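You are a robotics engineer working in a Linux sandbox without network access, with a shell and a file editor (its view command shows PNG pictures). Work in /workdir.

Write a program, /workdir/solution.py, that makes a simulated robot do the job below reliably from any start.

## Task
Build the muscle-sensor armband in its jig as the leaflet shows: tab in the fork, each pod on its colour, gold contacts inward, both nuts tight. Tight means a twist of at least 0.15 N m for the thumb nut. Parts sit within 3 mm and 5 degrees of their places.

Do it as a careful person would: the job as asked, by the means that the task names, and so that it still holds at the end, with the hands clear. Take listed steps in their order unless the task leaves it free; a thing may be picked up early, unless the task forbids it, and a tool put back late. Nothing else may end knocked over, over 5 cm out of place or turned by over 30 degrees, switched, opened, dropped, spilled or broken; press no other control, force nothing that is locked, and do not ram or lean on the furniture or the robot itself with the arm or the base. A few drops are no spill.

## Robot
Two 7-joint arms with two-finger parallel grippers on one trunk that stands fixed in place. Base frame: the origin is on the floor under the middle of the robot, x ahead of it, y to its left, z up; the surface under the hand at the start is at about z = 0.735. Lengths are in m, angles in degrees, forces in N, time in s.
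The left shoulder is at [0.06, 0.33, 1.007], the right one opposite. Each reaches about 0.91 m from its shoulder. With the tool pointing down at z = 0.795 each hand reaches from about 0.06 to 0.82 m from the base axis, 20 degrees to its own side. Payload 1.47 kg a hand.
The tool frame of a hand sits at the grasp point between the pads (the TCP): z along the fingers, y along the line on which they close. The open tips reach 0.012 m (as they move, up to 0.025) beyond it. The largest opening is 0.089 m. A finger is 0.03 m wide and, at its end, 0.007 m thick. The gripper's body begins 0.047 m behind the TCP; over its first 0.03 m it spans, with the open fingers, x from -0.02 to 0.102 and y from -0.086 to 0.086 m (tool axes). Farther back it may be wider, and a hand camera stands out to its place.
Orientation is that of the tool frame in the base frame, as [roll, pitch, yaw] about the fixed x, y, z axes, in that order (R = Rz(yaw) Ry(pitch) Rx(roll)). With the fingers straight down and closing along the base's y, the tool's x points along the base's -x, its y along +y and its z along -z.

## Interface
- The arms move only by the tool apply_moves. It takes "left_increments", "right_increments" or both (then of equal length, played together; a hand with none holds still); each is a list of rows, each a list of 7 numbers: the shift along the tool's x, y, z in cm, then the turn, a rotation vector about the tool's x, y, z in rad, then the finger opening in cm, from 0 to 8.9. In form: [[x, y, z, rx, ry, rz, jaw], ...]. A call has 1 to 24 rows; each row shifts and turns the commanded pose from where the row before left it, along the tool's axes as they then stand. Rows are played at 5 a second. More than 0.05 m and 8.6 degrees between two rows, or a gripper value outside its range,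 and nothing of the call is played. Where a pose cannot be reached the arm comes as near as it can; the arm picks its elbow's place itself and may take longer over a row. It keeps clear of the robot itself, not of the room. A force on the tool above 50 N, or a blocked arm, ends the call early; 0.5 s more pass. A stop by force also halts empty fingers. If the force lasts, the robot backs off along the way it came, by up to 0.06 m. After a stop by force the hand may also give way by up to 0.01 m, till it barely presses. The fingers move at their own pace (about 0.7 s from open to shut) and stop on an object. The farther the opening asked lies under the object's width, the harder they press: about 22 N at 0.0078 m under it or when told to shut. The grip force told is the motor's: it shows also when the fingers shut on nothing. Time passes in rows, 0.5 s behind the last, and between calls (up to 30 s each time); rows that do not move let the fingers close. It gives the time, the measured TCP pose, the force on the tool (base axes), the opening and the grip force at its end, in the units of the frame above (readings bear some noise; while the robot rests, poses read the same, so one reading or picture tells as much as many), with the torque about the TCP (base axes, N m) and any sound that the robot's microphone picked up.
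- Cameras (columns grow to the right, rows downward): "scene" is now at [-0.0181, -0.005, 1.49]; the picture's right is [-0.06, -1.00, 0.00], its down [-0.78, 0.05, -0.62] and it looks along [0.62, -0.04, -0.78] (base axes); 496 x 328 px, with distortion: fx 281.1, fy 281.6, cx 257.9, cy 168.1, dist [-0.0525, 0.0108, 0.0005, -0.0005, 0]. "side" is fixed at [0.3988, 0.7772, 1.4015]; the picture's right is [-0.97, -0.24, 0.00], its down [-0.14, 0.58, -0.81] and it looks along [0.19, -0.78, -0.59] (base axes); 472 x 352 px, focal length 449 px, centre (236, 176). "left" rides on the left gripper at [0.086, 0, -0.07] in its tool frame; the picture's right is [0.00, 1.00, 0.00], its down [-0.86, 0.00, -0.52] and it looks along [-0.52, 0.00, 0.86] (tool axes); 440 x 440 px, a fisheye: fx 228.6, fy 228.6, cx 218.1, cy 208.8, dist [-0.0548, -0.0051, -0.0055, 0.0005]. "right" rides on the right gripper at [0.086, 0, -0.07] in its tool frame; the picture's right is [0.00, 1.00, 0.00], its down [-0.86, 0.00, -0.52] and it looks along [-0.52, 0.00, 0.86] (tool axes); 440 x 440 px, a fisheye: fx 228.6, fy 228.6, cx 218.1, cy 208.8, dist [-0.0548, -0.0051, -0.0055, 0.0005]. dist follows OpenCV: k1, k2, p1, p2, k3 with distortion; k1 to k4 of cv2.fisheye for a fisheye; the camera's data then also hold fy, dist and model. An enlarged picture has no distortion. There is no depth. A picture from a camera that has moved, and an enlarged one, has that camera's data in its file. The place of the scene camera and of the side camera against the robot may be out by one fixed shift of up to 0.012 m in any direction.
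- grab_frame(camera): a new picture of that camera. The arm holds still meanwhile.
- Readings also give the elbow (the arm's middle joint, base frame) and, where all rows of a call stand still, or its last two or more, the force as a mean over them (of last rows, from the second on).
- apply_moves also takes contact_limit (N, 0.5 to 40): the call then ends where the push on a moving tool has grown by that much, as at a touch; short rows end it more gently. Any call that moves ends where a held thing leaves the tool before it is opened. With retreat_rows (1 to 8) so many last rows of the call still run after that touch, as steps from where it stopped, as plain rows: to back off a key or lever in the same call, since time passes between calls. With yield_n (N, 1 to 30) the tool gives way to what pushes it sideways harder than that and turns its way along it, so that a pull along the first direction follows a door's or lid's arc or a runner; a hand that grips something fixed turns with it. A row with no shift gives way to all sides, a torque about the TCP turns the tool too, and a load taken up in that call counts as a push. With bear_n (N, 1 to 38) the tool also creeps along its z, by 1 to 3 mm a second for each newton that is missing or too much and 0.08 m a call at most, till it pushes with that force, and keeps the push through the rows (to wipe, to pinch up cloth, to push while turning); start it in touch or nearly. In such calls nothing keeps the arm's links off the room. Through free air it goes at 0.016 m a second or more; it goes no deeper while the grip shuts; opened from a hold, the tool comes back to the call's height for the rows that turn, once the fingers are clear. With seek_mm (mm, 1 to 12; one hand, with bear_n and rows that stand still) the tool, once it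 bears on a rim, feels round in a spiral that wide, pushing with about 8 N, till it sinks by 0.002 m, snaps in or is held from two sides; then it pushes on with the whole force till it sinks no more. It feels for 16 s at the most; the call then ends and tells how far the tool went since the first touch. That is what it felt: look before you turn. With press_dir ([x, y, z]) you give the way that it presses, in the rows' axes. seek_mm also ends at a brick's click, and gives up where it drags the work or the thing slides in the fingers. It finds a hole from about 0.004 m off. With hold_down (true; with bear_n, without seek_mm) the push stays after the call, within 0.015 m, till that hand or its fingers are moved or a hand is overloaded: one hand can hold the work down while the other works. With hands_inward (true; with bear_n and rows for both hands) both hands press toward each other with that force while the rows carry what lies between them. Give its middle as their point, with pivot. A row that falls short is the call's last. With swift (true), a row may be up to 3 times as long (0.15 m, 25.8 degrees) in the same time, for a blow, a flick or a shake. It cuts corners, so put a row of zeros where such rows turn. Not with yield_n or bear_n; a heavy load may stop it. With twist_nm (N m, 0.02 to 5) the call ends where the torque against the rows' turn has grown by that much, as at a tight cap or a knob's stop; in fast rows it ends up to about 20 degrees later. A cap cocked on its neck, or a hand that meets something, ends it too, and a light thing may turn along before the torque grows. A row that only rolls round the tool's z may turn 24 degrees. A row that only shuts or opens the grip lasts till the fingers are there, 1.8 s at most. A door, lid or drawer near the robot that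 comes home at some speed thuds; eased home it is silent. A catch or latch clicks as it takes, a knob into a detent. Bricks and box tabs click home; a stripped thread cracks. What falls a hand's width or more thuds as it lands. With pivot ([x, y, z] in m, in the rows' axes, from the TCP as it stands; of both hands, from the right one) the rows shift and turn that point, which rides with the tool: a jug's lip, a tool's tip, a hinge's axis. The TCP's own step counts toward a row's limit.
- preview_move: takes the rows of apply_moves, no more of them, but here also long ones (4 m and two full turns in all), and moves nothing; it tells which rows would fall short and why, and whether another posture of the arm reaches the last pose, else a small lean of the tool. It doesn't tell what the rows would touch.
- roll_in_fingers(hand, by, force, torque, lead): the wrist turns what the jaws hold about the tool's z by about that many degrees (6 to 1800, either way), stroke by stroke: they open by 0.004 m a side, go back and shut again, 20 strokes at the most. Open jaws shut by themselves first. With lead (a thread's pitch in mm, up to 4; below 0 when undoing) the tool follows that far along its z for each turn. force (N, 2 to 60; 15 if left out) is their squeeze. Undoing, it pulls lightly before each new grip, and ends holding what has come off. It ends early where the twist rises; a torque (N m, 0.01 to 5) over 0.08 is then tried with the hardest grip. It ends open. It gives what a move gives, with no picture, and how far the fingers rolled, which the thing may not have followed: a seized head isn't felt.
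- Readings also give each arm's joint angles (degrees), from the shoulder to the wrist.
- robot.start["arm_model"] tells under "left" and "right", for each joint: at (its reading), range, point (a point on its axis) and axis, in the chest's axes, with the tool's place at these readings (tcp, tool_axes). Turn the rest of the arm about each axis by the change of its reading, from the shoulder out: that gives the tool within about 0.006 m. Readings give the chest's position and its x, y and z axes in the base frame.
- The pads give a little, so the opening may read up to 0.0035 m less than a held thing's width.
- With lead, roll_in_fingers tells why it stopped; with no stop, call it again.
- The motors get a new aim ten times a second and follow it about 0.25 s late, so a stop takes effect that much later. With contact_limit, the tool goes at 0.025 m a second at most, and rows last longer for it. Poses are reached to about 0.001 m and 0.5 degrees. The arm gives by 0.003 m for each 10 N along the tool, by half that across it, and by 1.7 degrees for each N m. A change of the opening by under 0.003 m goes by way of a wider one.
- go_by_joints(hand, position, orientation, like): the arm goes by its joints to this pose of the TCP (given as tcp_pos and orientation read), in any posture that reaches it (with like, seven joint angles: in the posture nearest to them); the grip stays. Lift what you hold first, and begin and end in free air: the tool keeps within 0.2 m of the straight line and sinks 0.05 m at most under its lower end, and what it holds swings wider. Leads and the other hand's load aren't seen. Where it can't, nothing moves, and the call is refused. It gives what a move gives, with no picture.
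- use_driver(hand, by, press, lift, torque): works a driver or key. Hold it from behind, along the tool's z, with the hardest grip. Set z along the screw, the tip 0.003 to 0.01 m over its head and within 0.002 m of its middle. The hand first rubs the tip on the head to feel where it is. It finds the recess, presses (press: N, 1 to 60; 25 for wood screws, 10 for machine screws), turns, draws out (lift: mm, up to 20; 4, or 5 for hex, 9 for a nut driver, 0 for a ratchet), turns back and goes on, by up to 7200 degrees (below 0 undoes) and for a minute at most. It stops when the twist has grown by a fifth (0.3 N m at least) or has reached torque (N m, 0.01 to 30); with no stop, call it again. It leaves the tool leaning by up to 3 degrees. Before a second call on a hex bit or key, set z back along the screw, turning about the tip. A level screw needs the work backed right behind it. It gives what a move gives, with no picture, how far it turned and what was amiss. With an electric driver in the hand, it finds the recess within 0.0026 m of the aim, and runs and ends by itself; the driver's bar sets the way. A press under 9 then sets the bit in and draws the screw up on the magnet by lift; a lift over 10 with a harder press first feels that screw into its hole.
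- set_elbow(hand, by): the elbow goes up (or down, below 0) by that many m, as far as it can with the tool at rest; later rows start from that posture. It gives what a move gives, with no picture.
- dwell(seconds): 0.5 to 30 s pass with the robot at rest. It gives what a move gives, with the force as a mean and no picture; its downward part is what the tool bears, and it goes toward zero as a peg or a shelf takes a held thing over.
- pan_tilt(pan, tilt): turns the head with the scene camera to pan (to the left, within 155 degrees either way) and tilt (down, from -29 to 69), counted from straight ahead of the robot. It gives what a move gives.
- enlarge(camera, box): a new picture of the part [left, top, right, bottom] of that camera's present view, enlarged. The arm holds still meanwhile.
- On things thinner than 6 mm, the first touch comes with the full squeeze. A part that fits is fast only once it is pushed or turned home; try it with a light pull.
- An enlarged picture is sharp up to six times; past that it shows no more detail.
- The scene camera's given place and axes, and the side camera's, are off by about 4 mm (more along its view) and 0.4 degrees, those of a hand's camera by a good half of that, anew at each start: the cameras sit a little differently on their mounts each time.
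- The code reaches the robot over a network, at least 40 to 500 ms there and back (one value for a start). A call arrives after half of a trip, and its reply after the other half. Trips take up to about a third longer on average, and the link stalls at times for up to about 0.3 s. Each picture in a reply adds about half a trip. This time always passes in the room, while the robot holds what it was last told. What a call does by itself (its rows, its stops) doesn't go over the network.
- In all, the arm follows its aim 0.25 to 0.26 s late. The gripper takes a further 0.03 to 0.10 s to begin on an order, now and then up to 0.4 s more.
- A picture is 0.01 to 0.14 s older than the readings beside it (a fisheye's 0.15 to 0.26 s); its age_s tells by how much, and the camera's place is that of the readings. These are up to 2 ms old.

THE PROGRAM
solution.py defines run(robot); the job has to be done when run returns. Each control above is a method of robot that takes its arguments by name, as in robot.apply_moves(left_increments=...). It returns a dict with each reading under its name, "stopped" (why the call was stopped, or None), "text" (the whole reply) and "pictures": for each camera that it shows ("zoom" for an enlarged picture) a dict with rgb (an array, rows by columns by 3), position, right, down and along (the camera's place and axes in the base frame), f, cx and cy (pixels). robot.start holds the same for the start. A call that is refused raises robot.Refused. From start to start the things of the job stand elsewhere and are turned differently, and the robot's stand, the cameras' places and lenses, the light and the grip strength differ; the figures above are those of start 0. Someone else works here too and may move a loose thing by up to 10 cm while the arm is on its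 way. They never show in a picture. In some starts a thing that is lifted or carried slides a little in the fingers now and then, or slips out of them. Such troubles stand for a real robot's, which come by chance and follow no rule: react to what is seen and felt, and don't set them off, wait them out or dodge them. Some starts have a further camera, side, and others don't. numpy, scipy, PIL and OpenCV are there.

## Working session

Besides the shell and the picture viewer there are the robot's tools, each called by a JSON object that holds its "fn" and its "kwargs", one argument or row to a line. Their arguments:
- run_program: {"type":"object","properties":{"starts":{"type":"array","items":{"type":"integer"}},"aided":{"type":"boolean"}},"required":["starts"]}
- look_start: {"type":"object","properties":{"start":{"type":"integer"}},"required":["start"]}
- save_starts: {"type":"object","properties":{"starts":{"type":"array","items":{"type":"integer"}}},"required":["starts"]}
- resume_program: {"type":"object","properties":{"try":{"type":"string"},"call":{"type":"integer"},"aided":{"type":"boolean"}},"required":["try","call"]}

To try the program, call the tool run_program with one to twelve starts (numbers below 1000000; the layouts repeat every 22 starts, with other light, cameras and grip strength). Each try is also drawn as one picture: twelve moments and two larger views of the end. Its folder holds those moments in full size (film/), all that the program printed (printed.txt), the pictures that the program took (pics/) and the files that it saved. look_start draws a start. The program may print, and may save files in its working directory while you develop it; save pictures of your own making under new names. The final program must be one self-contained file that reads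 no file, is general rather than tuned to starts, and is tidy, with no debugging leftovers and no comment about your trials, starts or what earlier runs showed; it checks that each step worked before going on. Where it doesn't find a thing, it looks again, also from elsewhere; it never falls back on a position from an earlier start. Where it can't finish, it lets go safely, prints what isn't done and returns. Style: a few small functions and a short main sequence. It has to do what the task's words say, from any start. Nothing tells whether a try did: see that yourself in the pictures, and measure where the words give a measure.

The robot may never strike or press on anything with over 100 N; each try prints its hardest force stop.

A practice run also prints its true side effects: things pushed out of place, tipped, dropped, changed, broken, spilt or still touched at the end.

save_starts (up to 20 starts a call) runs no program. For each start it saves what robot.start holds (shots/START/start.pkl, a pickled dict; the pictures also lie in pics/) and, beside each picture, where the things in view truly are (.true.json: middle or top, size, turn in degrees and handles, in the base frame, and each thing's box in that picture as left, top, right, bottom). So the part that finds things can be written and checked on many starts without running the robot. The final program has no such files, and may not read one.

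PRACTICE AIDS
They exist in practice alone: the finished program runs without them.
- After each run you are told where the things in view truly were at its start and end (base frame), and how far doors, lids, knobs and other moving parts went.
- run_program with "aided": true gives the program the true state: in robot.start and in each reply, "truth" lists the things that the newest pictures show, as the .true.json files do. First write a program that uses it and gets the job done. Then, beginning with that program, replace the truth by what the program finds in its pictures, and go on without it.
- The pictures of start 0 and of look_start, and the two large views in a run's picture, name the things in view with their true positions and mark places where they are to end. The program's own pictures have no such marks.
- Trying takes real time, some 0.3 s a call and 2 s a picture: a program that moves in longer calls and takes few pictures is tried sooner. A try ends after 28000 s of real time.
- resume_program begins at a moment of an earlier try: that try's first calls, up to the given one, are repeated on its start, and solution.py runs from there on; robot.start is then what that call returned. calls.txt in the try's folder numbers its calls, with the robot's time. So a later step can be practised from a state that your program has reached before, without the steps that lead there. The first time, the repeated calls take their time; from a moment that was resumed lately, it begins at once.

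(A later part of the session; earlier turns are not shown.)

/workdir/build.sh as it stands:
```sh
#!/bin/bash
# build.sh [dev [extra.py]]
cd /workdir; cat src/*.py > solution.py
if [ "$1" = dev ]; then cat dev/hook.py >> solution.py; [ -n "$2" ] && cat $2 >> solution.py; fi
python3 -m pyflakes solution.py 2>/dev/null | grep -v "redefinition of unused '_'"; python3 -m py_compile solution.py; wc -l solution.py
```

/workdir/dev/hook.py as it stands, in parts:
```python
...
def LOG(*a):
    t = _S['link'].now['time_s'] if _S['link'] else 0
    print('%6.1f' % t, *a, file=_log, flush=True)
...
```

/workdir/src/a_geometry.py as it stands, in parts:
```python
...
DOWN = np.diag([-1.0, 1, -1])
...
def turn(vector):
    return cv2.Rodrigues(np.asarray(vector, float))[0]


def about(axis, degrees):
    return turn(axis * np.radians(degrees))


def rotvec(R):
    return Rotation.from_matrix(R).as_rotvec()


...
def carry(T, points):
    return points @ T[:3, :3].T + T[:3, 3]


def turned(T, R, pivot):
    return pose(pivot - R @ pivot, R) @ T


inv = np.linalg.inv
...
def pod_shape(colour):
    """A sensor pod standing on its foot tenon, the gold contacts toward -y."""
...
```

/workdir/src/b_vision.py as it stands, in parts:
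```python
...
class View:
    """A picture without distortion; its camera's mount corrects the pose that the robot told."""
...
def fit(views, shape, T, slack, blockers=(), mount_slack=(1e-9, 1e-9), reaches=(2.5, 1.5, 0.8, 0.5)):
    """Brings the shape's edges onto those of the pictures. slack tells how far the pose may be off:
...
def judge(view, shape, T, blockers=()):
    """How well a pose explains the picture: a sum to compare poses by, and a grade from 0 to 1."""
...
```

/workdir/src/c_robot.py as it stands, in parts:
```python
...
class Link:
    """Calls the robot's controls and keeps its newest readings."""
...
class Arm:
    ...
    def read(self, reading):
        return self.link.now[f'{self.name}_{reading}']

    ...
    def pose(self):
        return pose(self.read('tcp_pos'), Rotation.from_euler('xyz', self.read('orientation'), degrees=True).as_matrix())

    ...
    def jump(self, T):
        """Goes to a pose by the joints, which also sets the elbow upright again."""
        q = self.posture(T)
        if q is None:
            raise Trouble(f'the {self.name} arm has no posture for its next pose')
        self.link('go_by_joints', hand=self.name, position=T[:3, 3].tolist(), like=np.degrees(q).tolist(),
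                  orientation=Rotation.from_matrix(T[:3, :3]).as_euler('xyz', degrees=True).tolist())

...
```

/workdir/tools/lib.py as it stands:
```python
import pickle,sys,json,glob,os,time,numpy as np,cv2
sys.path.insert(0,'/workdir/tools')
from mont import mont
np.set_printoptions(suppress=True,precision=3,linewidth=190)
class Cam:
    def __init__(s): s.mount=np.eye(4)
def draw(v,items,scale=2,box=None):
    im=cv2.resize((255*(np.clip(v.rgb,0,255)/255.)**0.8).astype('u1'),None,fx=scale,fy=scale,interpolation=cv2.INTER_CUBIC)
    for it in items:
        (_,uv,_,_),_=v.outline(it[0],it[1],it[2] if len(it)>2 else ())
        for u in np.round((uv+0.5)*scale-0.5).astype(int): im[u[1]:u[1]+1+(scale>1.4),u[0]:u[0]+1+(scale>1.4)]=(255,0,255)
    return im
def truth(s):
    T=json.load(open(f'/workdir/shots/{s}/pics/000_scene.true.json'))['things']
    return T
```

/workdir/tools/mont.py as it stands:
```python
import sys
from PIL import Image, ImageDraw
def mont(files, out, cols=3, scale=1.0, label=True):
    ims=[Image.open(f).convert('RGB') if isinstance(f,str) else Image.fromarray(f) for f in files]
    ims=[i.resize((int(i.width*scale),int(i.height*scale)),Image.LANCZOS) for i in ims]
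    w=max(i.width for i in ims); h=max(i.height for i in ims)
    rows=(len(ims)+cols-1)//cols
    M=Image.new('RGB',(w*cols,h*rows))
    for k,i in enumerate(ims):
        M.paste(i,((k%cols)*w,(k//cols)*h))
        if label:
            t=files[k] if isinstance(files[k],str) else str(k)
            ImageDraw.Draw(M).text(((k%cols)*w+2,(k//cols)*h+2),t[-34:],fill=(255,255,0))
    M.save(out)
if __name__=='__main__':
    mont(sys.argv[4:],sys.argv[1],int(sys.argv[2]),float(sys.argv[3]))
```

View /workdir/v/a.png

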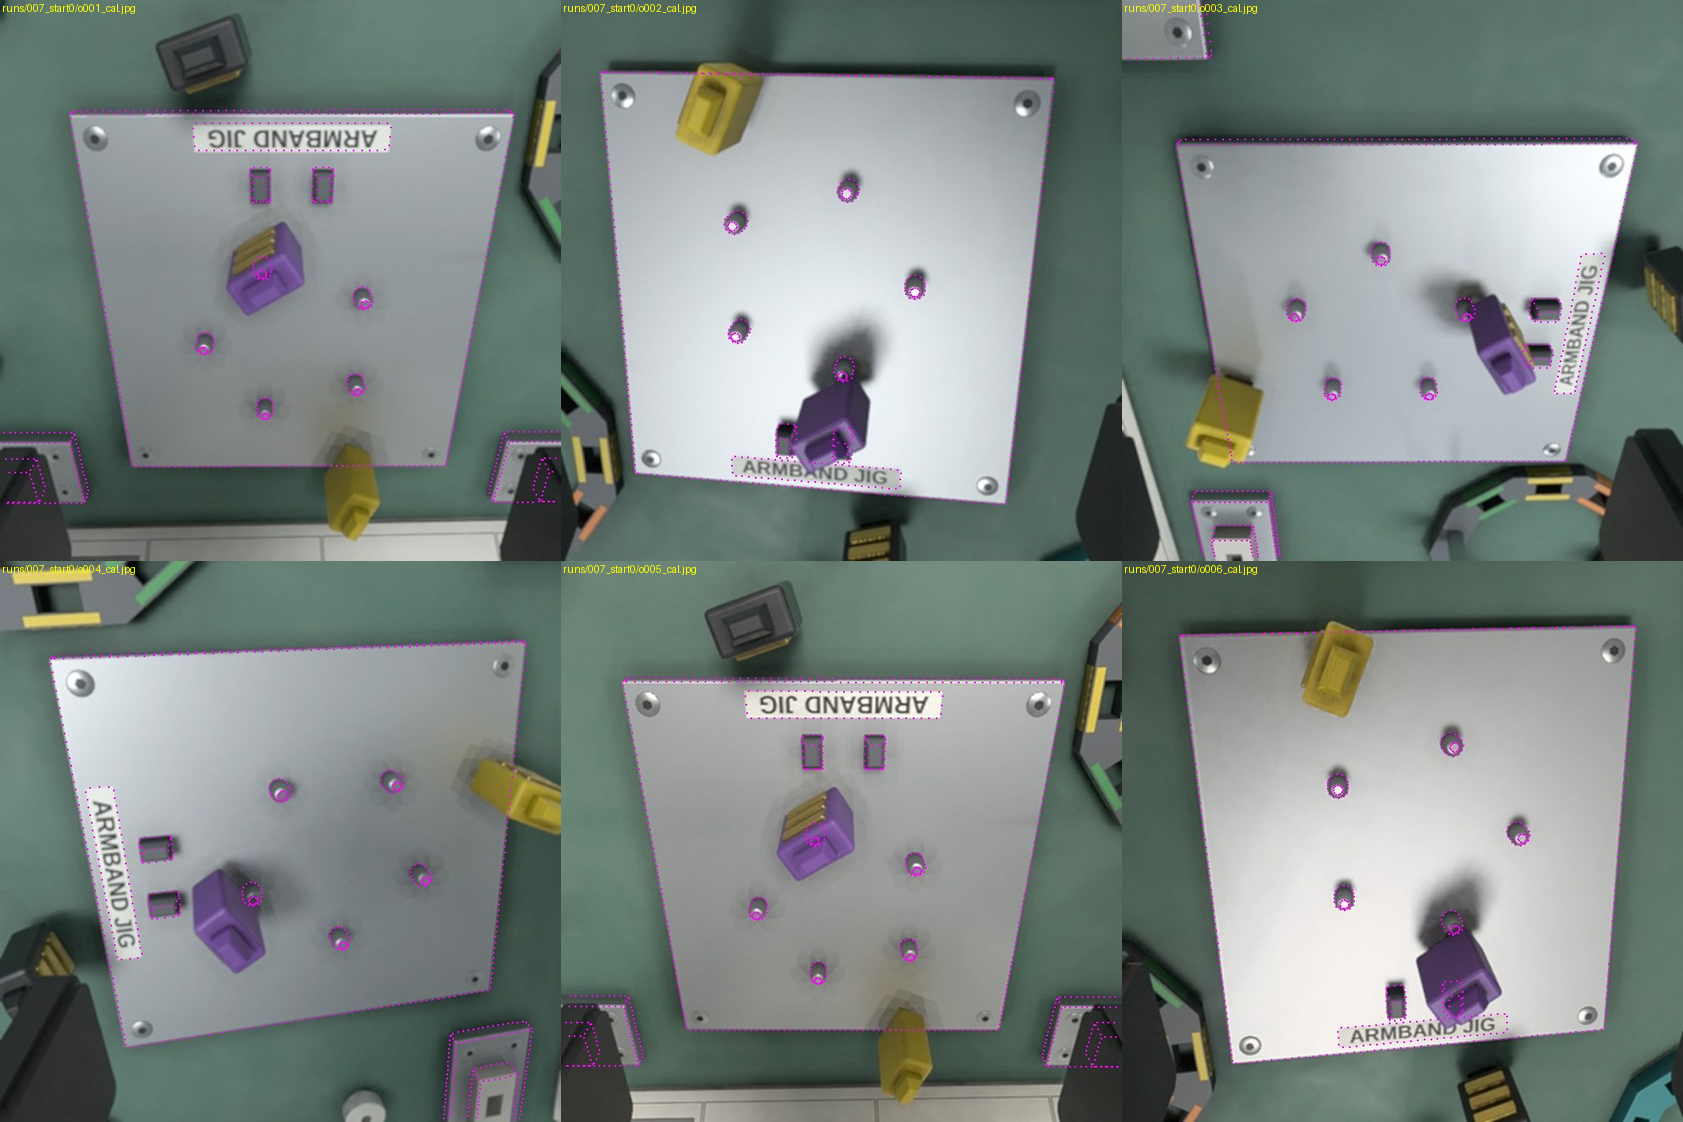

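```bash
cd /workdir; python3 tools/mont.py v/a.png 4 0.72 runs/007_start0/o0{09,14,16,23,19,20,31,33,36,37,41,43}*.jpg; cut -c1-260 runs/007_start0/log.txt | sed -n 216,232p
```

```text
 606.4      move 219 left 16 {} (424.5 66.8 872.2|yaw -90.4 tilt 0.6) d[-0.5  1.2 -0.7] r[-0.4 -0.2 -0.4] F [0.9, -0.4, -0.4] gap 16.7 16.8 q3 4 q7 -55 
 606.4   measure yellow pod o044 grade 0.66 merit 55 (425.7 68.2 821.2|yaw 90.1 tilt 2.8) in tool d[-1.4  0.   2.7] r[-1.   2.3 -0.5]
 609.0      move 221 left 1 {} (425.1 62.2 860.8|yaw -90.3 tilt 2.2) d[ 1.1 -0.  -0.3] r[ 0.1 -0.   0.2] F [-0.2, 0.5, -0.3] gap 16.7 17.1 q3 5 q7 -51 
 614.1      move 222 left 1 {'step': 0.004, 'contact_limit': 4} (424.2 62.8 791.8|yaw -90.3 tilt 2.2) d[0.2 0.6 0.4] r[0.1 0.1 0.2] F [-0.5, 0.1, -0.4] gap 16.7 16.9 q3 4 q7 -49 
 614.1   measure yellow pod o045 grade 0.59 merit 59 (425.5 65.6 742.7|yaw 86.2 tilt 0.8) in tool d[ 1.   0.6 -1.8] r[1.  0.2 4. ]
 616.7      move 224 left 1 {} (426.3 63.3 789.5|yaw -86.8 tilt 2.4) d[ 0.7  0.2 -0.1] r[ 0.2  0.1 -0.2] F [0.1, 0.0, -0.1] gap 16.7 17.6 q3 4 q7 -46 
 617.7      move 225 left 1 {} (425.2 63.6 789.3|yaw -86.3 tilt 1.9) d[-0.4  0.5 -0.3] r[-0.3  0.1  0.2] F [0.7, -1.0, 0.1] gap 16.7 17.5 q3 4 q7 -46 
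 618.7      move 226 left 1 {} (425.4 62.2 789.5|yaw -86.8 tilt 2.4) d[-0.2 -0.9 -0.1] r[ 0.2  0.1 -0.2] F [0.5, -0.1, -1.4] gap 16.7 17.5 q3 4 q7 -46 
 621.1      move 227 left 1 {'step': 0.001, 'contact_limit': 4} (425.4 64.6 782.4|yaw -86.8 tilt 1.9) d[-0.2  1.5  0.8] r[-0.3 -0.4 -0.3] F [-0.1, -0.2, -0.5] gap 16.7 17.5 q3 4 q7 -46 
 621.1   lower: left -1.2
 622.4      move 228 left 1 {} (425.3 64.6 782.4|yaw -86.3 tilt 1.9) d[-0.1  0.   0. ] r[-0.   0.   0.5] F [-1.3, -0.2, -0.2] gap 21.8 0.1 q3 4 q7 -46 
 624.2      move 229 left 2 {'step': 0.015} (424.5 61.6 852.8|yaw -86.3 tilt 1.9) d[-0.6 -0.7  0.4] r[ 0.  -0.1 -0. ] F [0.4, 0.6, -0.8] gap 21.8 0.1 q3 5 q7 -47 
 624.2   inspect yellow pod o046 grade 0.72 merit 100 (425.8 67.2 733.2|yaw -85.8 tilt 1.6) d[-0.2  1.2 -1.3] r[  -0.9   -2.4 -175.8]
 624.2 RESULT yellow pod not seated (425.8 67.2 733.2|yaw -85.8 tilt 1.6)
 631.4      move 231 left 13 {} (270.4 449.4 1020.7|yaw -0.2 tilt 0.2) d[ 0.4 -0.6  0.7] r[ 0.1  0.2 -0.2] F [-0.1, 0.8, -0.4] gap 21.8 0.0 q3 -17 q7 -14 
 631.4 survey o047 real 14 total 894
 631.4 TRANSFER yellow pod seat (425.8 67.2 733.2|yaw -85.8 tilt 1.6)
```

View /workdir/v/a.png

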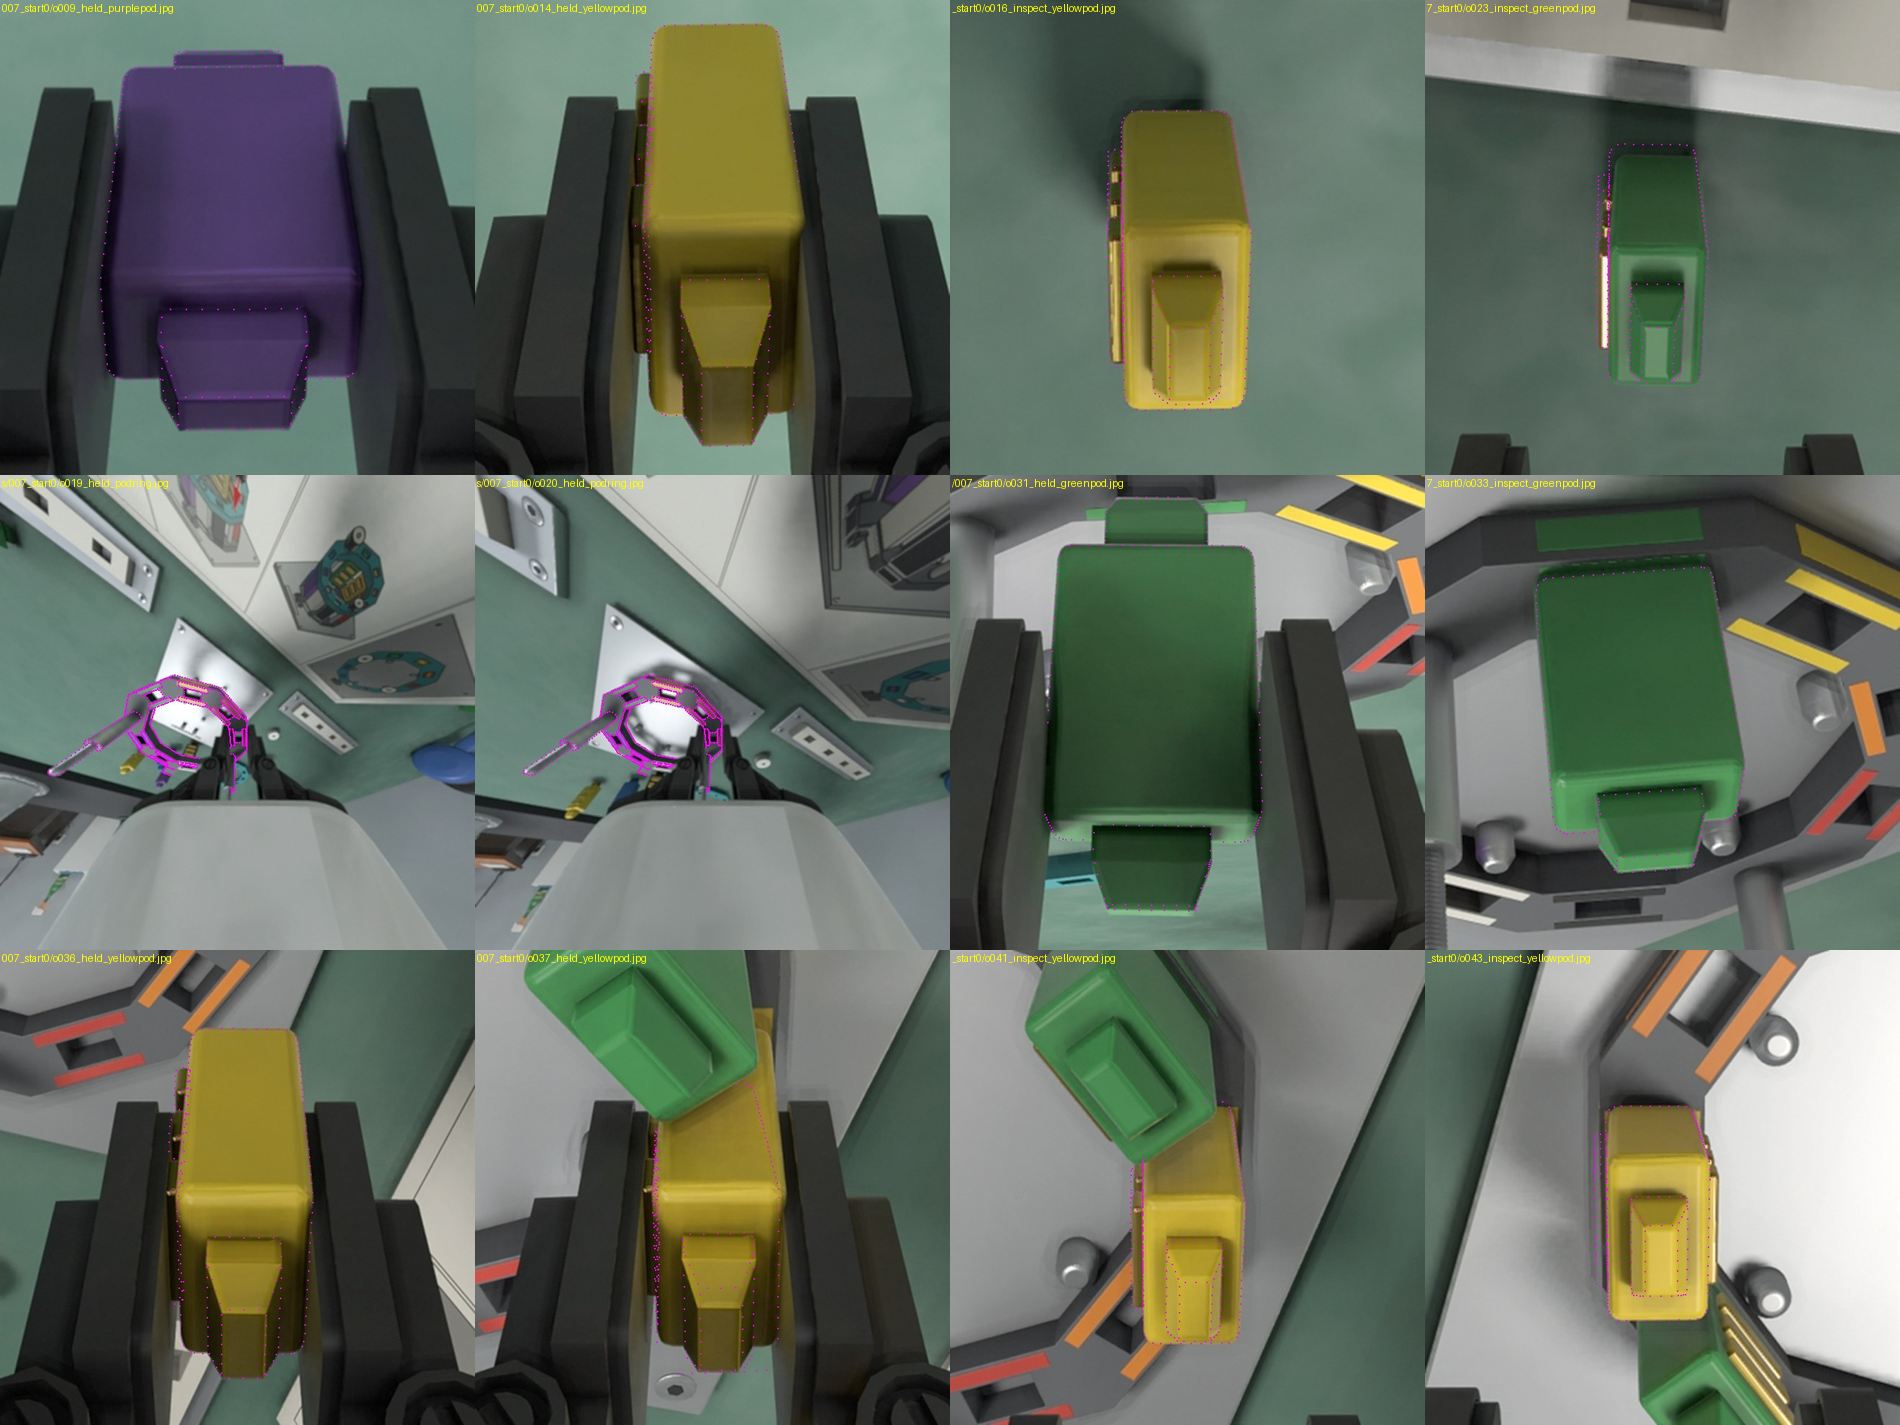

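```bash
cd /workdir; cat > dev/x1.py <<'E'

def run(robot):
    link = Link(robot); arm = Arm(link, 'left'); _S['link'] = link
    T = pose([0.62, 0.1, 0.93], about(Z, 100) @ DOWN)
    arm.jump(T)
    def rel(tag, *ds, **k):
        R = T[:3, :3]
        link('apply_moves', left_increments=[[*(R.T @ np.array(d) / 10).tolist(), 0, 0, 0, 8.9] for d in ds], **k)
        C[:] += np.sum(ds, 0)
        e = (arm.pose - T)[:3, 3] * 1000
        LOG(tag, 'cmd', C, 'err', e - C, 'rot', np.degrees(rotvec(arm.pose[:3, :3] @ R.T)), arm.read('joint angles'))
    C = np.zeros(3)
    for _ in range(4): rel('zero', (0, 0, 0))
    for _ in range(2): link('dwell', seconds=1); LOG('dwell', (arm.pose - T)[:3, 3] * 1000)
    for _ in range(5): rel('+y', (0, 0.3, 0))
    for _ in range(5): rel('-y', (0, -0.3, 0))
    for _ in range(4): rel('+x', (0.3, 0, 0))
    for _ in range(4): rel('-x', (-0.3, 0, 0))
    for _ in range(6): rel('down', (0, 0, -1), (0, 0, -1), (0, 0, -1))
    for _ in range(5): rel('updown', (0, 0, 5), (0, 0, -2.5), (0, 0, -2.5))
    for _ in range(5): rel('slant', (3, 3, 5), (-1.5, -1.5, -2.5), (-1.5, -1.5, -2.5))
    for _ in range(4): rel('downwait', (0, 0, -3), (0, 0, 0), (0, 0, 0), (0, 0, 0))
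    for _ in range(4): rel('downcl', (0, 0, -1), (0, 0, -1), (0, 0, -1), contact_limit=4)
    for _ in range(4): arm.jump(T)
E
./build.sh dev dev/x1.py
```

```text
1196 solution.py
```

{"fn": "run_program", "kwargs": {
  "starts": [0],
  "aided": true
}}

```text
start 0: the program ran to its end; ended at 68 s after 53 calls; force stops 0; side effects: none; picture: runs/008_start0/film.png
truly, at the start (base frame, m): pod ring middle [0.562, 0.164, 0.768], turned 164.0 degrees; top ring middle [0.479, -0.154, 0.74], turned -2.0 degrees; sensor pod middle [0.829, 0.368, 0.762], turned 0.0 degrees; sensor pod middle [0.586, -0.197, 0.762], turned -79.0 degrees; sensor pod middle [0.725, 0.031, 0.77], turned -23.0 degrees; sensor pod middle [0.697, 0.247, 0.762], turned 6.0 degrees; sensor pod middle [0.482, 0.004, 0.762], turned 127.0 degrees; sensor pod middle [0.605, -0.01, 0.77], turned 122.0 degrees; sensor pod middle [0.679, 0.351, 0.762], turned 114.0 degrees; sensor pod middle [0.533, -0.028, 0.762], turned -73.0 degrees; thumb nut middle [0.668, -0.151, 0.742], turned -87.0 degrees; thumb nut middle [0.517, -0.354, 0.742], turned 28.0 degrees; leaflet middle [0.879, 0.022, 0.868], turned -88.0 degrees
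truly, at the end (base frame, m): pod ring middle [0.562, 0.164, 0.768], turned 164.0 degrees; top ring middle [0.479, -0.154, 0.74], turned -2.0 degrees; sensor pod middle [0.829, 0.368, 0.762], turned 0.0 degrees; sensor pod middle [0.586, -0.197, 0.762], turned -79.0 degrees; sensor pod middle [0.725, 0.031, 0.77], turned -23.0 degrees; sensor pod middle [0.697, 0.247, 0.762], turned 6.0 degrees; sensor pod middle [0.482, 0.004, 0.762], turned 127.0 degrees; sensor pod middle [0.605, -0.01, 0.77], turned 122.0 degrees; sensor pod middle [0.679, 0.351, 0.762], turned 114.0 degrees; sensor pod middle [0.533, -0.028, 0.762], turned -73.0 degrees; thumb nut middle [0.668, -0.151, 0.742], turned -87.0 degrees; thumb nut middle [0.517, -0.354, 0.742], turned 28.0 degrees; leaflet middle [0.879, 0.022, 0.868], turned -88.0 degrees; power bank middle [0.935, 0.35, 0.743], turned -82.0 degrees
```

```bash
cd /workdir; cat runs/008_start0/log.txt | cut -c1-150
```

```text
   2.8      jump left (620.0 100.0 930.0|yaw -80.0 tilt 0.0) d[-0.1  0.2  0. ] r[-0.   0.2  0.1]
   3.8 zero cmd [0. 0. 0.] err [0.1 0.2 0.1] rot [-0.   0.2  0. ] [23.2, 28.2, -1.2, 84.9, 0.7, 67.0, -58.2]
   4.8 zero cmd [0. 0. 0.] err [0.1 0.2 0.2] rot [-0.   0.2  0. ] [23.2, 28.2, -1.2, 84.9, 0.7, 67.0, -58.2]
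   5.8 zero cmd [0. 0. 0.] err [0.1 0.2 0.2] rot [-0.   0.2  0. ] [23.2, 28.2, -1.2, 84.9, 0.7, 67.0, -58.2]
   6.8 zero cmd [0. 0. 0.] err [0.1 0.2 0.1] rot [-0.   0.2  0. ] [23.2, 28.2, -1.2, 84.9, 0.7, 67.0, -58.2]
   8.7 dwell [0.1 0.2 0.2]
  10.4 dwell [0.1 0.2 0.1]
  11.6 +y cmd [0.  0.3 0. ] err [0.1 0.8 0. ] rot [-0.   0.2  0. ] [23.2, 28.1, -1.2, 85.0, 0.7, 67.0, -58.3]
  12.6 +y cmd [0.  0.6 0. ] err [0.  0.5 0.1] rot [-0.   0.2  0. ] [23.2, 28.1, -1.2, 85.0, 0.7, 67.0, -58.3]
  13.6 +y cmd [0.  0.9 0. ] err [0.  0.2 0.1] rot [-0.   0.2  0. ] [23.2, 28.1, -1.2, 85.0, 0.7, 67.0, -58.3]
  14.6 +y cmd [0.  1.2 0. ] err [0.2 1.  1.2] rot [-0.   0.2  0. ] [23.1, 28.0, -1.3, 85.0, 0.8, 67.1, -58.4]
  15.6 +y cmd [0.  1.5 0. ] err [ 0.2 -0.5  1.2] rot [-0.   0.2 -0.1] [23.2, 28.1, -1.2, 84.9, 0.7, 67.2, -58.3]
  16.6 -y cmd [0.  1.2 0. ] err [ 0.1 -0.3  0.1] rot [-0.   0.2  0. ] [23.1, 28.1, -1.2, 85.0, 0.7, 67.0, -58.3]
  17.6 -y cmd [0.  0.9 0. ] err [ 0.1 -0.   0.1] rot [-0.   0.2  0. ] [23.1, 28.1, -1.2, 85.0, 0.7, 67.0, -58.3]
  18.6 -y cmd [0.  0.6 0. ] err [0.2 0.5 1.1] rot [-0.   0.2  0. ] [23.1, 28.1, -1.2, 84.9, 0.7, 67.2, -58.3]
  19.6 -y cmd [0.  0.3 0. ] err [ 0.2 -0.4  0.1] rot [-0.   0.2 -0.1] [23.2, 28.2, -1.2, 84.9, 0.7, 67.1, -58.2]
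  20.6 -y cmd [ 0. -0.  0.] err [0.2 0.1 0.3] rot [-0.   0.2  0. ] [23.2, 28.2, -1.2, 84.9, 0.7, 67.1, -58.2]
  21.6 +x cmd [ 0.3 -0.   0. ] err [-0.1  0.1  0.2] rot [-0.   0.2  0. ] [23.2, 28.2, -1.2, 84.9, 0.7, 67.1, -58.2]
  22.8 +x cmd [ 0.6 -0.   0. ] err [0.5 0.  0.4] rot [-0.   0.2  0. ] [23.2, 28.4, -1.2, 84.6, 0.7, 67.2, -58.2]
  23.8 +x cmd [ 0.9 -0.   0. ] err [-0.1  0.1  0.5] rot [-0.   0.2  0. ] [23.2, 28.3, -1.2, 84.7, 0.7, 67.2, -58.2]
  24.9 +x cmd [ 1.2 -0.   0. ] err [-0.4  0.1  0.5] rot [-0.   0.2  0. ] [23.2, 28.3, -1.2, 84.7, 0.7, 67.2, -58.2]
  26.0 -x cmd [ 0.9 -0.   0. ] err [-0.1  0.1  0.5] rot [-0.   0.2  0. ] [23.2, 28.3, -1.2, 84.7, 0.7, 67.2, -58.2]
  27.0 -x cmd [ 0.6 -0.   0. ] err [0.2 0.1 0.5] rot [-0.   0.2  0. ] [23.2, 28.3, -1.2, 84.7, 0.7, 67.2, -58.2]
  28.0 -x cmd [ 0.3 -0.   0. ] err [0.5 0.  0.5] rot [-0.   0.2  0. ] [23.2, 28.3, -1.2, 84.7, 0.7, 67.2, -58.2]
  29.1 -x cmd [-0. -0.  0.] err [0.8 0.  0.5] rot [-0.   0.2  0. ] [23.2, 28.3, -1.2, 84.7, 0.7, 67.2, -58.2]
  30.5 down cmd [-0. -0. -3.] err [ 0.3 -0.5  0.2] rot [-0.   0.2 -0.1] [23.2, 28.4, -1.2, 85.1, 0.7, 66.7, -58.1]
  31.9 down cmd [-0. -0. -6.] err [ 0.4 -0.2 -0.1] rot [-0.   0.2  0. ] [23.2, 28.6, -1.1, 85.4, 0.7, 66.2, -58.1]
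  33.3 down cmd [-0. -0. -9.] err [-0.6  0.  -0.5] rot [-0.   0.2 -0.1] [23.2, 28.5, -1.1, 86.0, 0.7, 65.6, -58.1]
  34.7 down cmd [ -0.  -0. -12.] err [-0.4  0.4 -0.3] rot [-0.   0.2  0. ] [23.1, 28.6, -1.1, 86.3, 0.7, 65.2, -58.1]
  36.1 down cmd [ -0.  -0. -15.] err [-0.4  0.2  0.4] rot [-0.   0.2  0. ] [23.1, 28.8, -1.1, 86.5, 0.7, 64.9, -58.2]
  37.6 down cmd [ -0.  -0. -18.] err [ 0.1  0.2 -0. ] rot [-0.   0.2  0. ] [23.1, 29.0, -1.1, 86.7, 0.7, 64.5, -58.2]
  39.0 updown cmd [ -0.  -0. -18.] err [1.6 0.1 0.1] rot [-0.   0.2  0. ] [23.0, 29.3, -1.0, 86.3, 0.7, 64.6, -58.2]
  40.4 updown cmd [ -0.  -0. -18.] err [ 0.8 -0.6 -0.2] rot [-0.   0.2  0. ] [23.1, 29.2, -1.0, 86.5, 0.6, 64.5, -58.1]
  41.8 updown cmd [ -0.  -0. -18.] err [ 0.8 -0.5 -0.5] rot [-0.   0.2  0. ] [23.0, 29.2, -0.9, 86.5, 0.6, 64.5, -58.1]
  43.2 updown cmd [ -0.  -0. -18.] err [ 0.   0.9 -1. ] rot [-0.   0.2  0. ] [22.9, 29.0, -0.9, 87.0, 0.6, 64.3, -58.2]
  44.5 updown cmd [ -0.  -0. -18.] err [-0.2  0.4 -1.1] rot [-0.   0.2  0. ] [22.9, 29.0, -0.8, 87.0, 0.6, 64.3, -58.1]
  46.0 slant cmd [ -0.  -0. -18.] err [ 0.3 -0.2 -0.4] rot [-0.   0.2 -0.1] [22.9, 29.1, -0.8, 86.6, 0.5, 64.4, -58.0]
  47.4 slant cmd [ -0.  -0. -18.] err [ 0.4  0.1 -0.2] rot [-0.   0.2 -0.1] [22.8, 29.1, -0.7, 86.7, 0.5, 64.4, -58.0]
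  48.8 slant cmd [ -0.  -0. -18.] err [ 0.5 -0.3 -0.8] rot [-0.   0.2 -0.1] [22.8, 29.2, -0.7, 86.6, 0.5, 64.4, -58.0]
  50.2 slant cmd [ -0.  -0. -18.] err [ 0.1 -0.3  0.5] rot [-0.   0.2 -0.1] [22.8, 28.9, -0.6, 86.7, 0.4, 64.5, -58.0]
  51.6 slant cmd [ -0.  -0. -18.] err [0.4 0.4 0.1] rot [-0.   0.2 -0.1] [22.7, 29.0, -0.6, 86.7, 0.4, 64.5, -58.0]
  53.2 downwait cmd [ -0.  -0. -21.] err [0.4 0.4 0.1] rot [-0.   0.2  0. ] [22.7, 29.2, -0.6, 86.9, 0.4, 64.1, -58.0]
  54.8 downwait cmd [ -0.  -0. -24.] err [ 0.4  0.5 -0. ] rot [-0.   0.2  0. ] [22.7, 29.3, -0.5, 87.2, 0.4, 63.7, -58.0]
  56.5 downwait cmd [ -0.  -0. -27.] err [0.5 0.5 0.3] rot [-0.   0.2  0. ] [22.6, 29.5, -0.5, 87.4, 0.4, 63.3, -58.0]
  58.1 downwait cmd [ -0.  -0. -30.] err [ 1.1  0.2 -0. ] rot [-0.   0.2  0. ] [22.6, 29.8, -0.5, 87.5, 0.4, 62.9, -58.0]
  59.5 downcl cmd [ -0.  -0. -33.] err [ 1.   0.3 -0.6] rot [-0.   0.2  0. ] [22.6, 30.0, -0.5, 87.8, 0.4, 62.4, -58.0]
  60.9 downcl cmd [ -0.  -0. -36.] err [ 0.9  0.7 -0. ] rot [-0.   0.2  0. ] [22.6, 30.1, -0.5, 88.1, 0.4, 62.1, -58.0]
  62.3 downcl cmd [ -0.  -0. -39.] err [0.7 0.5 0.4] rot [-0.   0.2  0. ] [22.6, 30.1, -0.5, 88.4, 0.4, 61.6, -58.0]
  63.7 downcl cmd [ -0.  -0. -42.] err [ 0.5  0.5 -0.4] rot [-0.   0.2  0. ] [22.6, 30.4, -0.4, 88.6, 0.4, 61.1, -58.0]
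  64.9      jump left (620.0 100.0 930.0|yaw -80.0 tilt 0.0) d[ 0.2  0.1 -0.8] r[-0.   0.2 -0.1]
  65.9      jump left (620.0 100.0 930.0|yaw -80.0 tilt 0.0) d[ 0.5  0.1 -0.4] r[-0.   0.2  0. ]
  67.0      jump left (620.0 100.0 930.0|yaw -80.0 tilt 0.0) d[ 0.5  0.1 -0.3] r[-0.   0.2  0. ]
  68.0      jump left (620.0 100.0 930.0|yaw -80.0 tilt 0.0) d[ 0.5  0.1 -0.3] r[-0.   0.2  0. ]
```

```bash
cd /workdir; cat > tools/fitlib.py <<'E'
exec(open('tools/lib.py').read())
for f in sorted(glob.glob('src/*.py')): exec(open(f).read())
np.set_printoptions(precision=2)
SH={}
def shape_for(tag):
    name=tag.split('_',1)[1]
    if name not in SH: SH[name]={'pod ring':pod_ring_shape,'top ring':top_ring_shape}.get(name,nut_shape if 'nut' in name else lambda:pod_shape(name.split()[0]))()
    return SH[name]
def load(p):
    d=pickle.load(open(p,'rb')); c=Cam(); c.mount=d['mount']; d['view']=View(c,d['told'],d['f'],d['centre'],d['rgb'].astype('f4')); d['shape']=shape_for(d['tag']); return d
EYE=pose([0.086,0,-0.07],np.array([[0,1,0],[-0.8562,0,-0.5166],[-0.5166,0,0.8562]]).T)
def tool_of(d): return d['told']@inv(EYE)
def dd(A,B): return np.r_[(A-B)[:3,3]*1000,np.degrees(rotvec(A[:3,:3]@B[:3,:3].T))]
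E
cat > tools/t11.py <<'E'
exec(open('tools/fitlib.py').read())
rng=np.random.default_rng(0)
for p in sorted(glob.glob(sys.argv[1]+'/o*.pkl')):
    d=load(p)
    if 'ring' in d['tag']: continue
    v,s,T,tool=d['view'],d['shape'],d['T'],tool_of(d); R=[];M=[]
    for k in range(8):
        T0=pose(rng.normal(size=3)*0.0006)@turned(T,turn(rng.normal(size=3)*0.02),carry(T,s.middle))
        T1=fit([v],s,T0,(0.01,0.003,2,10),d['blockers']); R.append(dd(inv(tool)@T1,inv(tool)@T)); M.append(judge(v,s,T1,d['blockers'])[0])
    print(p[-8:-4],d['tag'],'f %.0f'%v.f,'mean',np.mean(R,0),'sd',np.std(R,0),'merit %.0f %.0f'%(min(M),max(M)))
E
OMP_NUM_THREADS=1 python3 tools/t11.py runs/007_start0 | head -34
```

```text
o008 inspect_purple pod f 1172 mean [ 0.55  0.09  0.   -0.11  0.67  0.11] sd [0.97 0.15 0.03 0.2  1.14 0.2 ] merit 83 112
o009 held_purple pod f 1022 mean [-1.   -0.22  1.41 -0.02  1.05 -0.2 ] sd [1.05 0.21 1.51 0.06 1.17 0.2 ] merit 120 123
o010 held_purple pod f 1019 mean [-0.41 -0.02  0.62  0.07  0.49 -0.05] sd [0.54 0.11 0.81 0.28 0.63 0.25] merit 107 124
o011 inspect_purple pod f 1320 mean [-0.01  0.    0.02 -0.    0.01  0.02] sd [0.   0.   0.01 0.01 0.01 0.01] merit 112 113
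o013 inspect_yellow pod f 1086 mean [-0.01 -0.02  0.03  0.02  0.02  0.03] sd [0.01 0.01 0.07 0.01 0.07 0.02] merit 111 113
o014 held_yellow pod f 1033 mean [ 0.07 -0.32 -0.03  0.07  0.02  0.64] sd [0.14 0.45 0.05 0.09 0.06 1.45] merit 50 82
o015 held_yellow pod f 1012 mean [-0.01 -0.1  -0.08 -0.02 -0.15  0.61] sd [0.01 0.27 0.08 0.05 0.13 1.69] merit 50 86
o016 inspect_yellow pod f 1299 mean [ 0.08  0.15 -0.71 -0.47 -0.7  -0.03] sd [0.17 0.38 1.16 1.11 1.08 0.52] merit 43 136
o023 inspect_green pod f 1004 mean [-1.02 -0.33  1.46  0.11  0.2   0.38] sd [1.59 0.52 1.2  0.08 1.18 0.24] merit 29 100
o025 inspect_green pod f 1283 mean [0.01 0.   0.06 0.01 0.2  0.06] sd [0.11 0.01 0.18 0.02 0.19 0.04] merit 122 125
o027 inspect_green pod f 1340 mean [-0.03  0.    0.02 -0.   -0.1   0.  ] sd [0.1  0.01 0.14 0.08 0.2  0.12] merit 162 166
o028 inspect_green pod f 1297 mean [ 0.   -0.   -0.01  0.   -0.    0.  ] sd [0.01 0.01 0.02 0.05 0.01 0.02] merit 134 134
o029 inspect_green pod f 1328 mean [ 0.04  0.   -0.09  0.03  0.21  0.08] sd [0.24 0.04 0.4  0.31 0.89 0.55] merit 147 170
o030 held_green pod f 928 mean [ 0.11  0.02 -0.04 -0.16  0.6  -0.28] sd [0.02 0.01 0.01 0.04 0.1  0.08] merit 164 165
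o031 held_green pod f 966 mean [ 0.06 -0.01 -0.01  0.03  0.35 -0.02] sd [0.01 0.01 0.   0.03 0.06 0.02] merit 151 152
o032 held_green pod f 960 mean [ 0.1  -0.05  0.02  0.26  1.    0.22] sd [0.01 0.01 0.01 0.03 0.06 0.02] merit 147 147
o033 inspect_green pod f 1250 mean [ 0.15 -0.02 -0.11 -0.03  0.18 -0.08] sd [0.36 0.06 0.19 0.07 0.55 0.12] merit 133 142
o035 inspect_yellow pod f 1318 mean [-0.01  0.23  0.1  -0.38  0.07 -0.44] sd [0.02 0.39 0.13 0.64 0.09 0.72] merit 73 95
o036 held_yellow pod f 856 mean [ 0.1  -0.1   0.1   0.11  0.39  0.08] sd [0.06 0.23 0.28 0.25 0.58 0.24] merit 80 95
o037 held_yellow pod f 838 mean [ 1.43 -0.29 -0.5  -0.02  1.2  -0.02] sd [0.46 0.92 0.69 0.37 0.67 0.76] merit 17 46
o038 held_yellow pod f 1108 mean [-0.05  0.   -0.01 -0.27  0.43  0.54] sd [0.58 0.15 0.33 0.38 1.48 1.04] merit 52 83
o039 held_yellow pod f 836 mean [ 0.1  -0.04 -0.39  0.05 -0.53  0.18] sd [0.03 0.03 0.29 0.03 0.56 0.13] merit 85 87
o040 held_yellow pod f 855 mean [ 0.27 -0.17 -0.31  0.16 -0.2   0.27] sd [0.51 0.41 0.35 0.39 0.27 0.76] merit 57 90
o041 inspect_yellow pod f 1039 mean [-1.3  -0.13  0.1   0.1  -2.05 -0.52] sd [1.14 0.24 0.89 0.11 1.19 1.34] merit 38 103
o043 inspect_yellow pod f 1156 mean [-0.09  0.2   0.02 -0.16 -0.1   0.38] sd [0.79 0.45 1.47 0.32 0.19 1.08] merit 50 95
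o044 held_yellow pod f 803 mean [ 0.91  0.2  -1.59 -0.27 -0.88 -0.01] sd [0.06 0.28 0.16 0.41 0.19 2.2 ] merit 50 67
o045 held_yellow pod f 825 mean [ 0.04 -0.11 -0.29 -0.33 -0.47  0.91] sd [0.05 0.37 0.07 0.27 0.11 0.97] merit 50 73
o046 inspect_yellow pod f 987 mean [-0.07  0.44  0.21 -0.6   0.11  0.01] sd [0.06 0.51 0.16 0.67 0.1  0.06] merit 89 109
o048 inspect_yellow pod f 1000 mean [-0.16 -0.14  0.42  0.27  0.22  0.21] sd [0.2  0.19 1.25 0.6  1.15 0.52] merit 42 90
```

```bash
cd /workdir; cut -c1-200 runs/007_start0/log.txt | sed -n 233,262p | grep -v "     move"; cat > /tmp/t.py <<'E'
exec(open('tools/fitlib.py').read())
for p in sorted(glob.glob('runs/007_start0/o*.pkl')):
    d=load(p)
    if 'held' in d['tag']:
        tool=d['told']@inv(EYE); G=inv(tool)@d['T']; print(p[-8:-4],d['tag'],carry(G,np.array([0,-0.0009,0.036]))*1000,G[1,:3]*57.3)
E
OMP_NUM_THREADS=1 python3 /tmp/t.py; ls runs/007_start0/*survey* | tail -1
```

```text
 631.4   plan yellow pod ('left', '(4.0 -0.9 50.0|yaw -0.0 tilt 0.0)', 0.0168, '(425.6 64.6 783.3|yaw -85.8 tilt 1.6)') real 6.3
 648.4   inspect yellow pod o048 grade 0.82 merit 91 (426.3 67.6 732.1|yaw -86.0 tilt 1.8) d[ 0.5  0.4 -1.2] r[-0.2 -0.9 -0.1]
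 648.4   plan yellow pod ('left', '(4.0 -0.9 50.0|yaw -0.0 tilt 0.0)', 0.0168, '(425.4 65.1 782.2|yaw -86.0 tilt 1.8)') real 5.8
 669.9    call 244 apply_moves {} stopped: stopped in row 16 (left hand): the held thing left the tool; the commanded pose is now the measured one | left joints allow a turn about the tool's z of: [14
 669.9 TROUBLE the left arm was stopped on its way
 677.6 survey o049 real 56 total 993
 677.6   found yellow pod 0.70 (554.9 35.0 743.8|yaw -95.2 tilt 90.0)
 677.6 TRANSFER yellow pod seat (554.9 35.0 743.8|yaw -95.2 tilt 90.0)
 677.6   plan yellow pod None real 0.3
 677.6 TROUBLE no grip on the yellow pod is free
 677.6 survey o050 real 24 total 1018
 677.6 TRANSFER yellow pod seat (554.9 35.0 743.8|yaw -95.2 tilt 90.0)
 677.6   plan yellow pod None real 0.3
 677.6 TROUBLE no grip on the yellow pod is free
 677.6 survey o051 real 11 total 1030
 677.6 TRANSFER yellow pod seat (554.9 35.0 743.8|yaw -95.2 tilt 90.0)
 677.6   plan yellow pod None real 0.3
 677.6 TROUBLE no grip on the yellow pod is free
 677.6 survey o052 real 11 total 1041
 677.6 TRANSFER yellow pod seat (554.9 35.0 743.8|yaw -95.2 tilt 90.0)
 677.6   plan yellow pod None real 0.3
o009 held_purple pod [-2.49  0.33 14.94] [57.3  -0.27  0.41]
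o010 held_purple pod [-2.78  0.28 15.15] [57.3  -0.08  0.35]
o014 held_yellow pod [ 2.16 -0.26 13.73] [ 0.33 57.29  1.07]
o015 held_yellow pod [ 2.18 -0.29 13.79] [ 0.18 57.29  1.03]
o019 held_pod ring [ -1.52 -53.84  -6.61] [47.73 31.7   0.26]
o020 held_pod ring [ -1.42 -53.73  -6.65] [47.9  31.44 -0.15]
o030 held_green pod [-8.84 -0.22 27.34] [57.3  -0.38 -0.6 ]
o031 held_green pod [-8.91 -0.19 27.38] [57.28 -1.13 -0.8 ]
o032 held_green pod [-8.47 -0.17 26.96] [57.26 -1.78 -0.95]
o036 held_yellow pod [ 4.85 -0.4  13.3 ] [ 0.02 57.3  -0.54]
o037 held_yellow pod [-0.4  -0.9  14.43] [ 0.84 57.25  2.19]
o038 held_yellow pod [ 4.41 -0.43 13.72] [ 0.08 57.3  -0.28]
o039 held_yellow pod [ 4.02 -0.39 14.01] [ 0.23 57.3  -0.18]
o040 held_yellow pod [ 4.85 -0.4  13.41] [ 0.13 57.3  -0.05]
o044 held_yellow pod [-3.32 -2.01 15.01] [ 0.53 57.29 -0.66]
o045 held_yellow pod [-2.53 -1.5  14.02] [-3.4  57.2   0.11]
runs/007_start0/o059_survey.jpg
```

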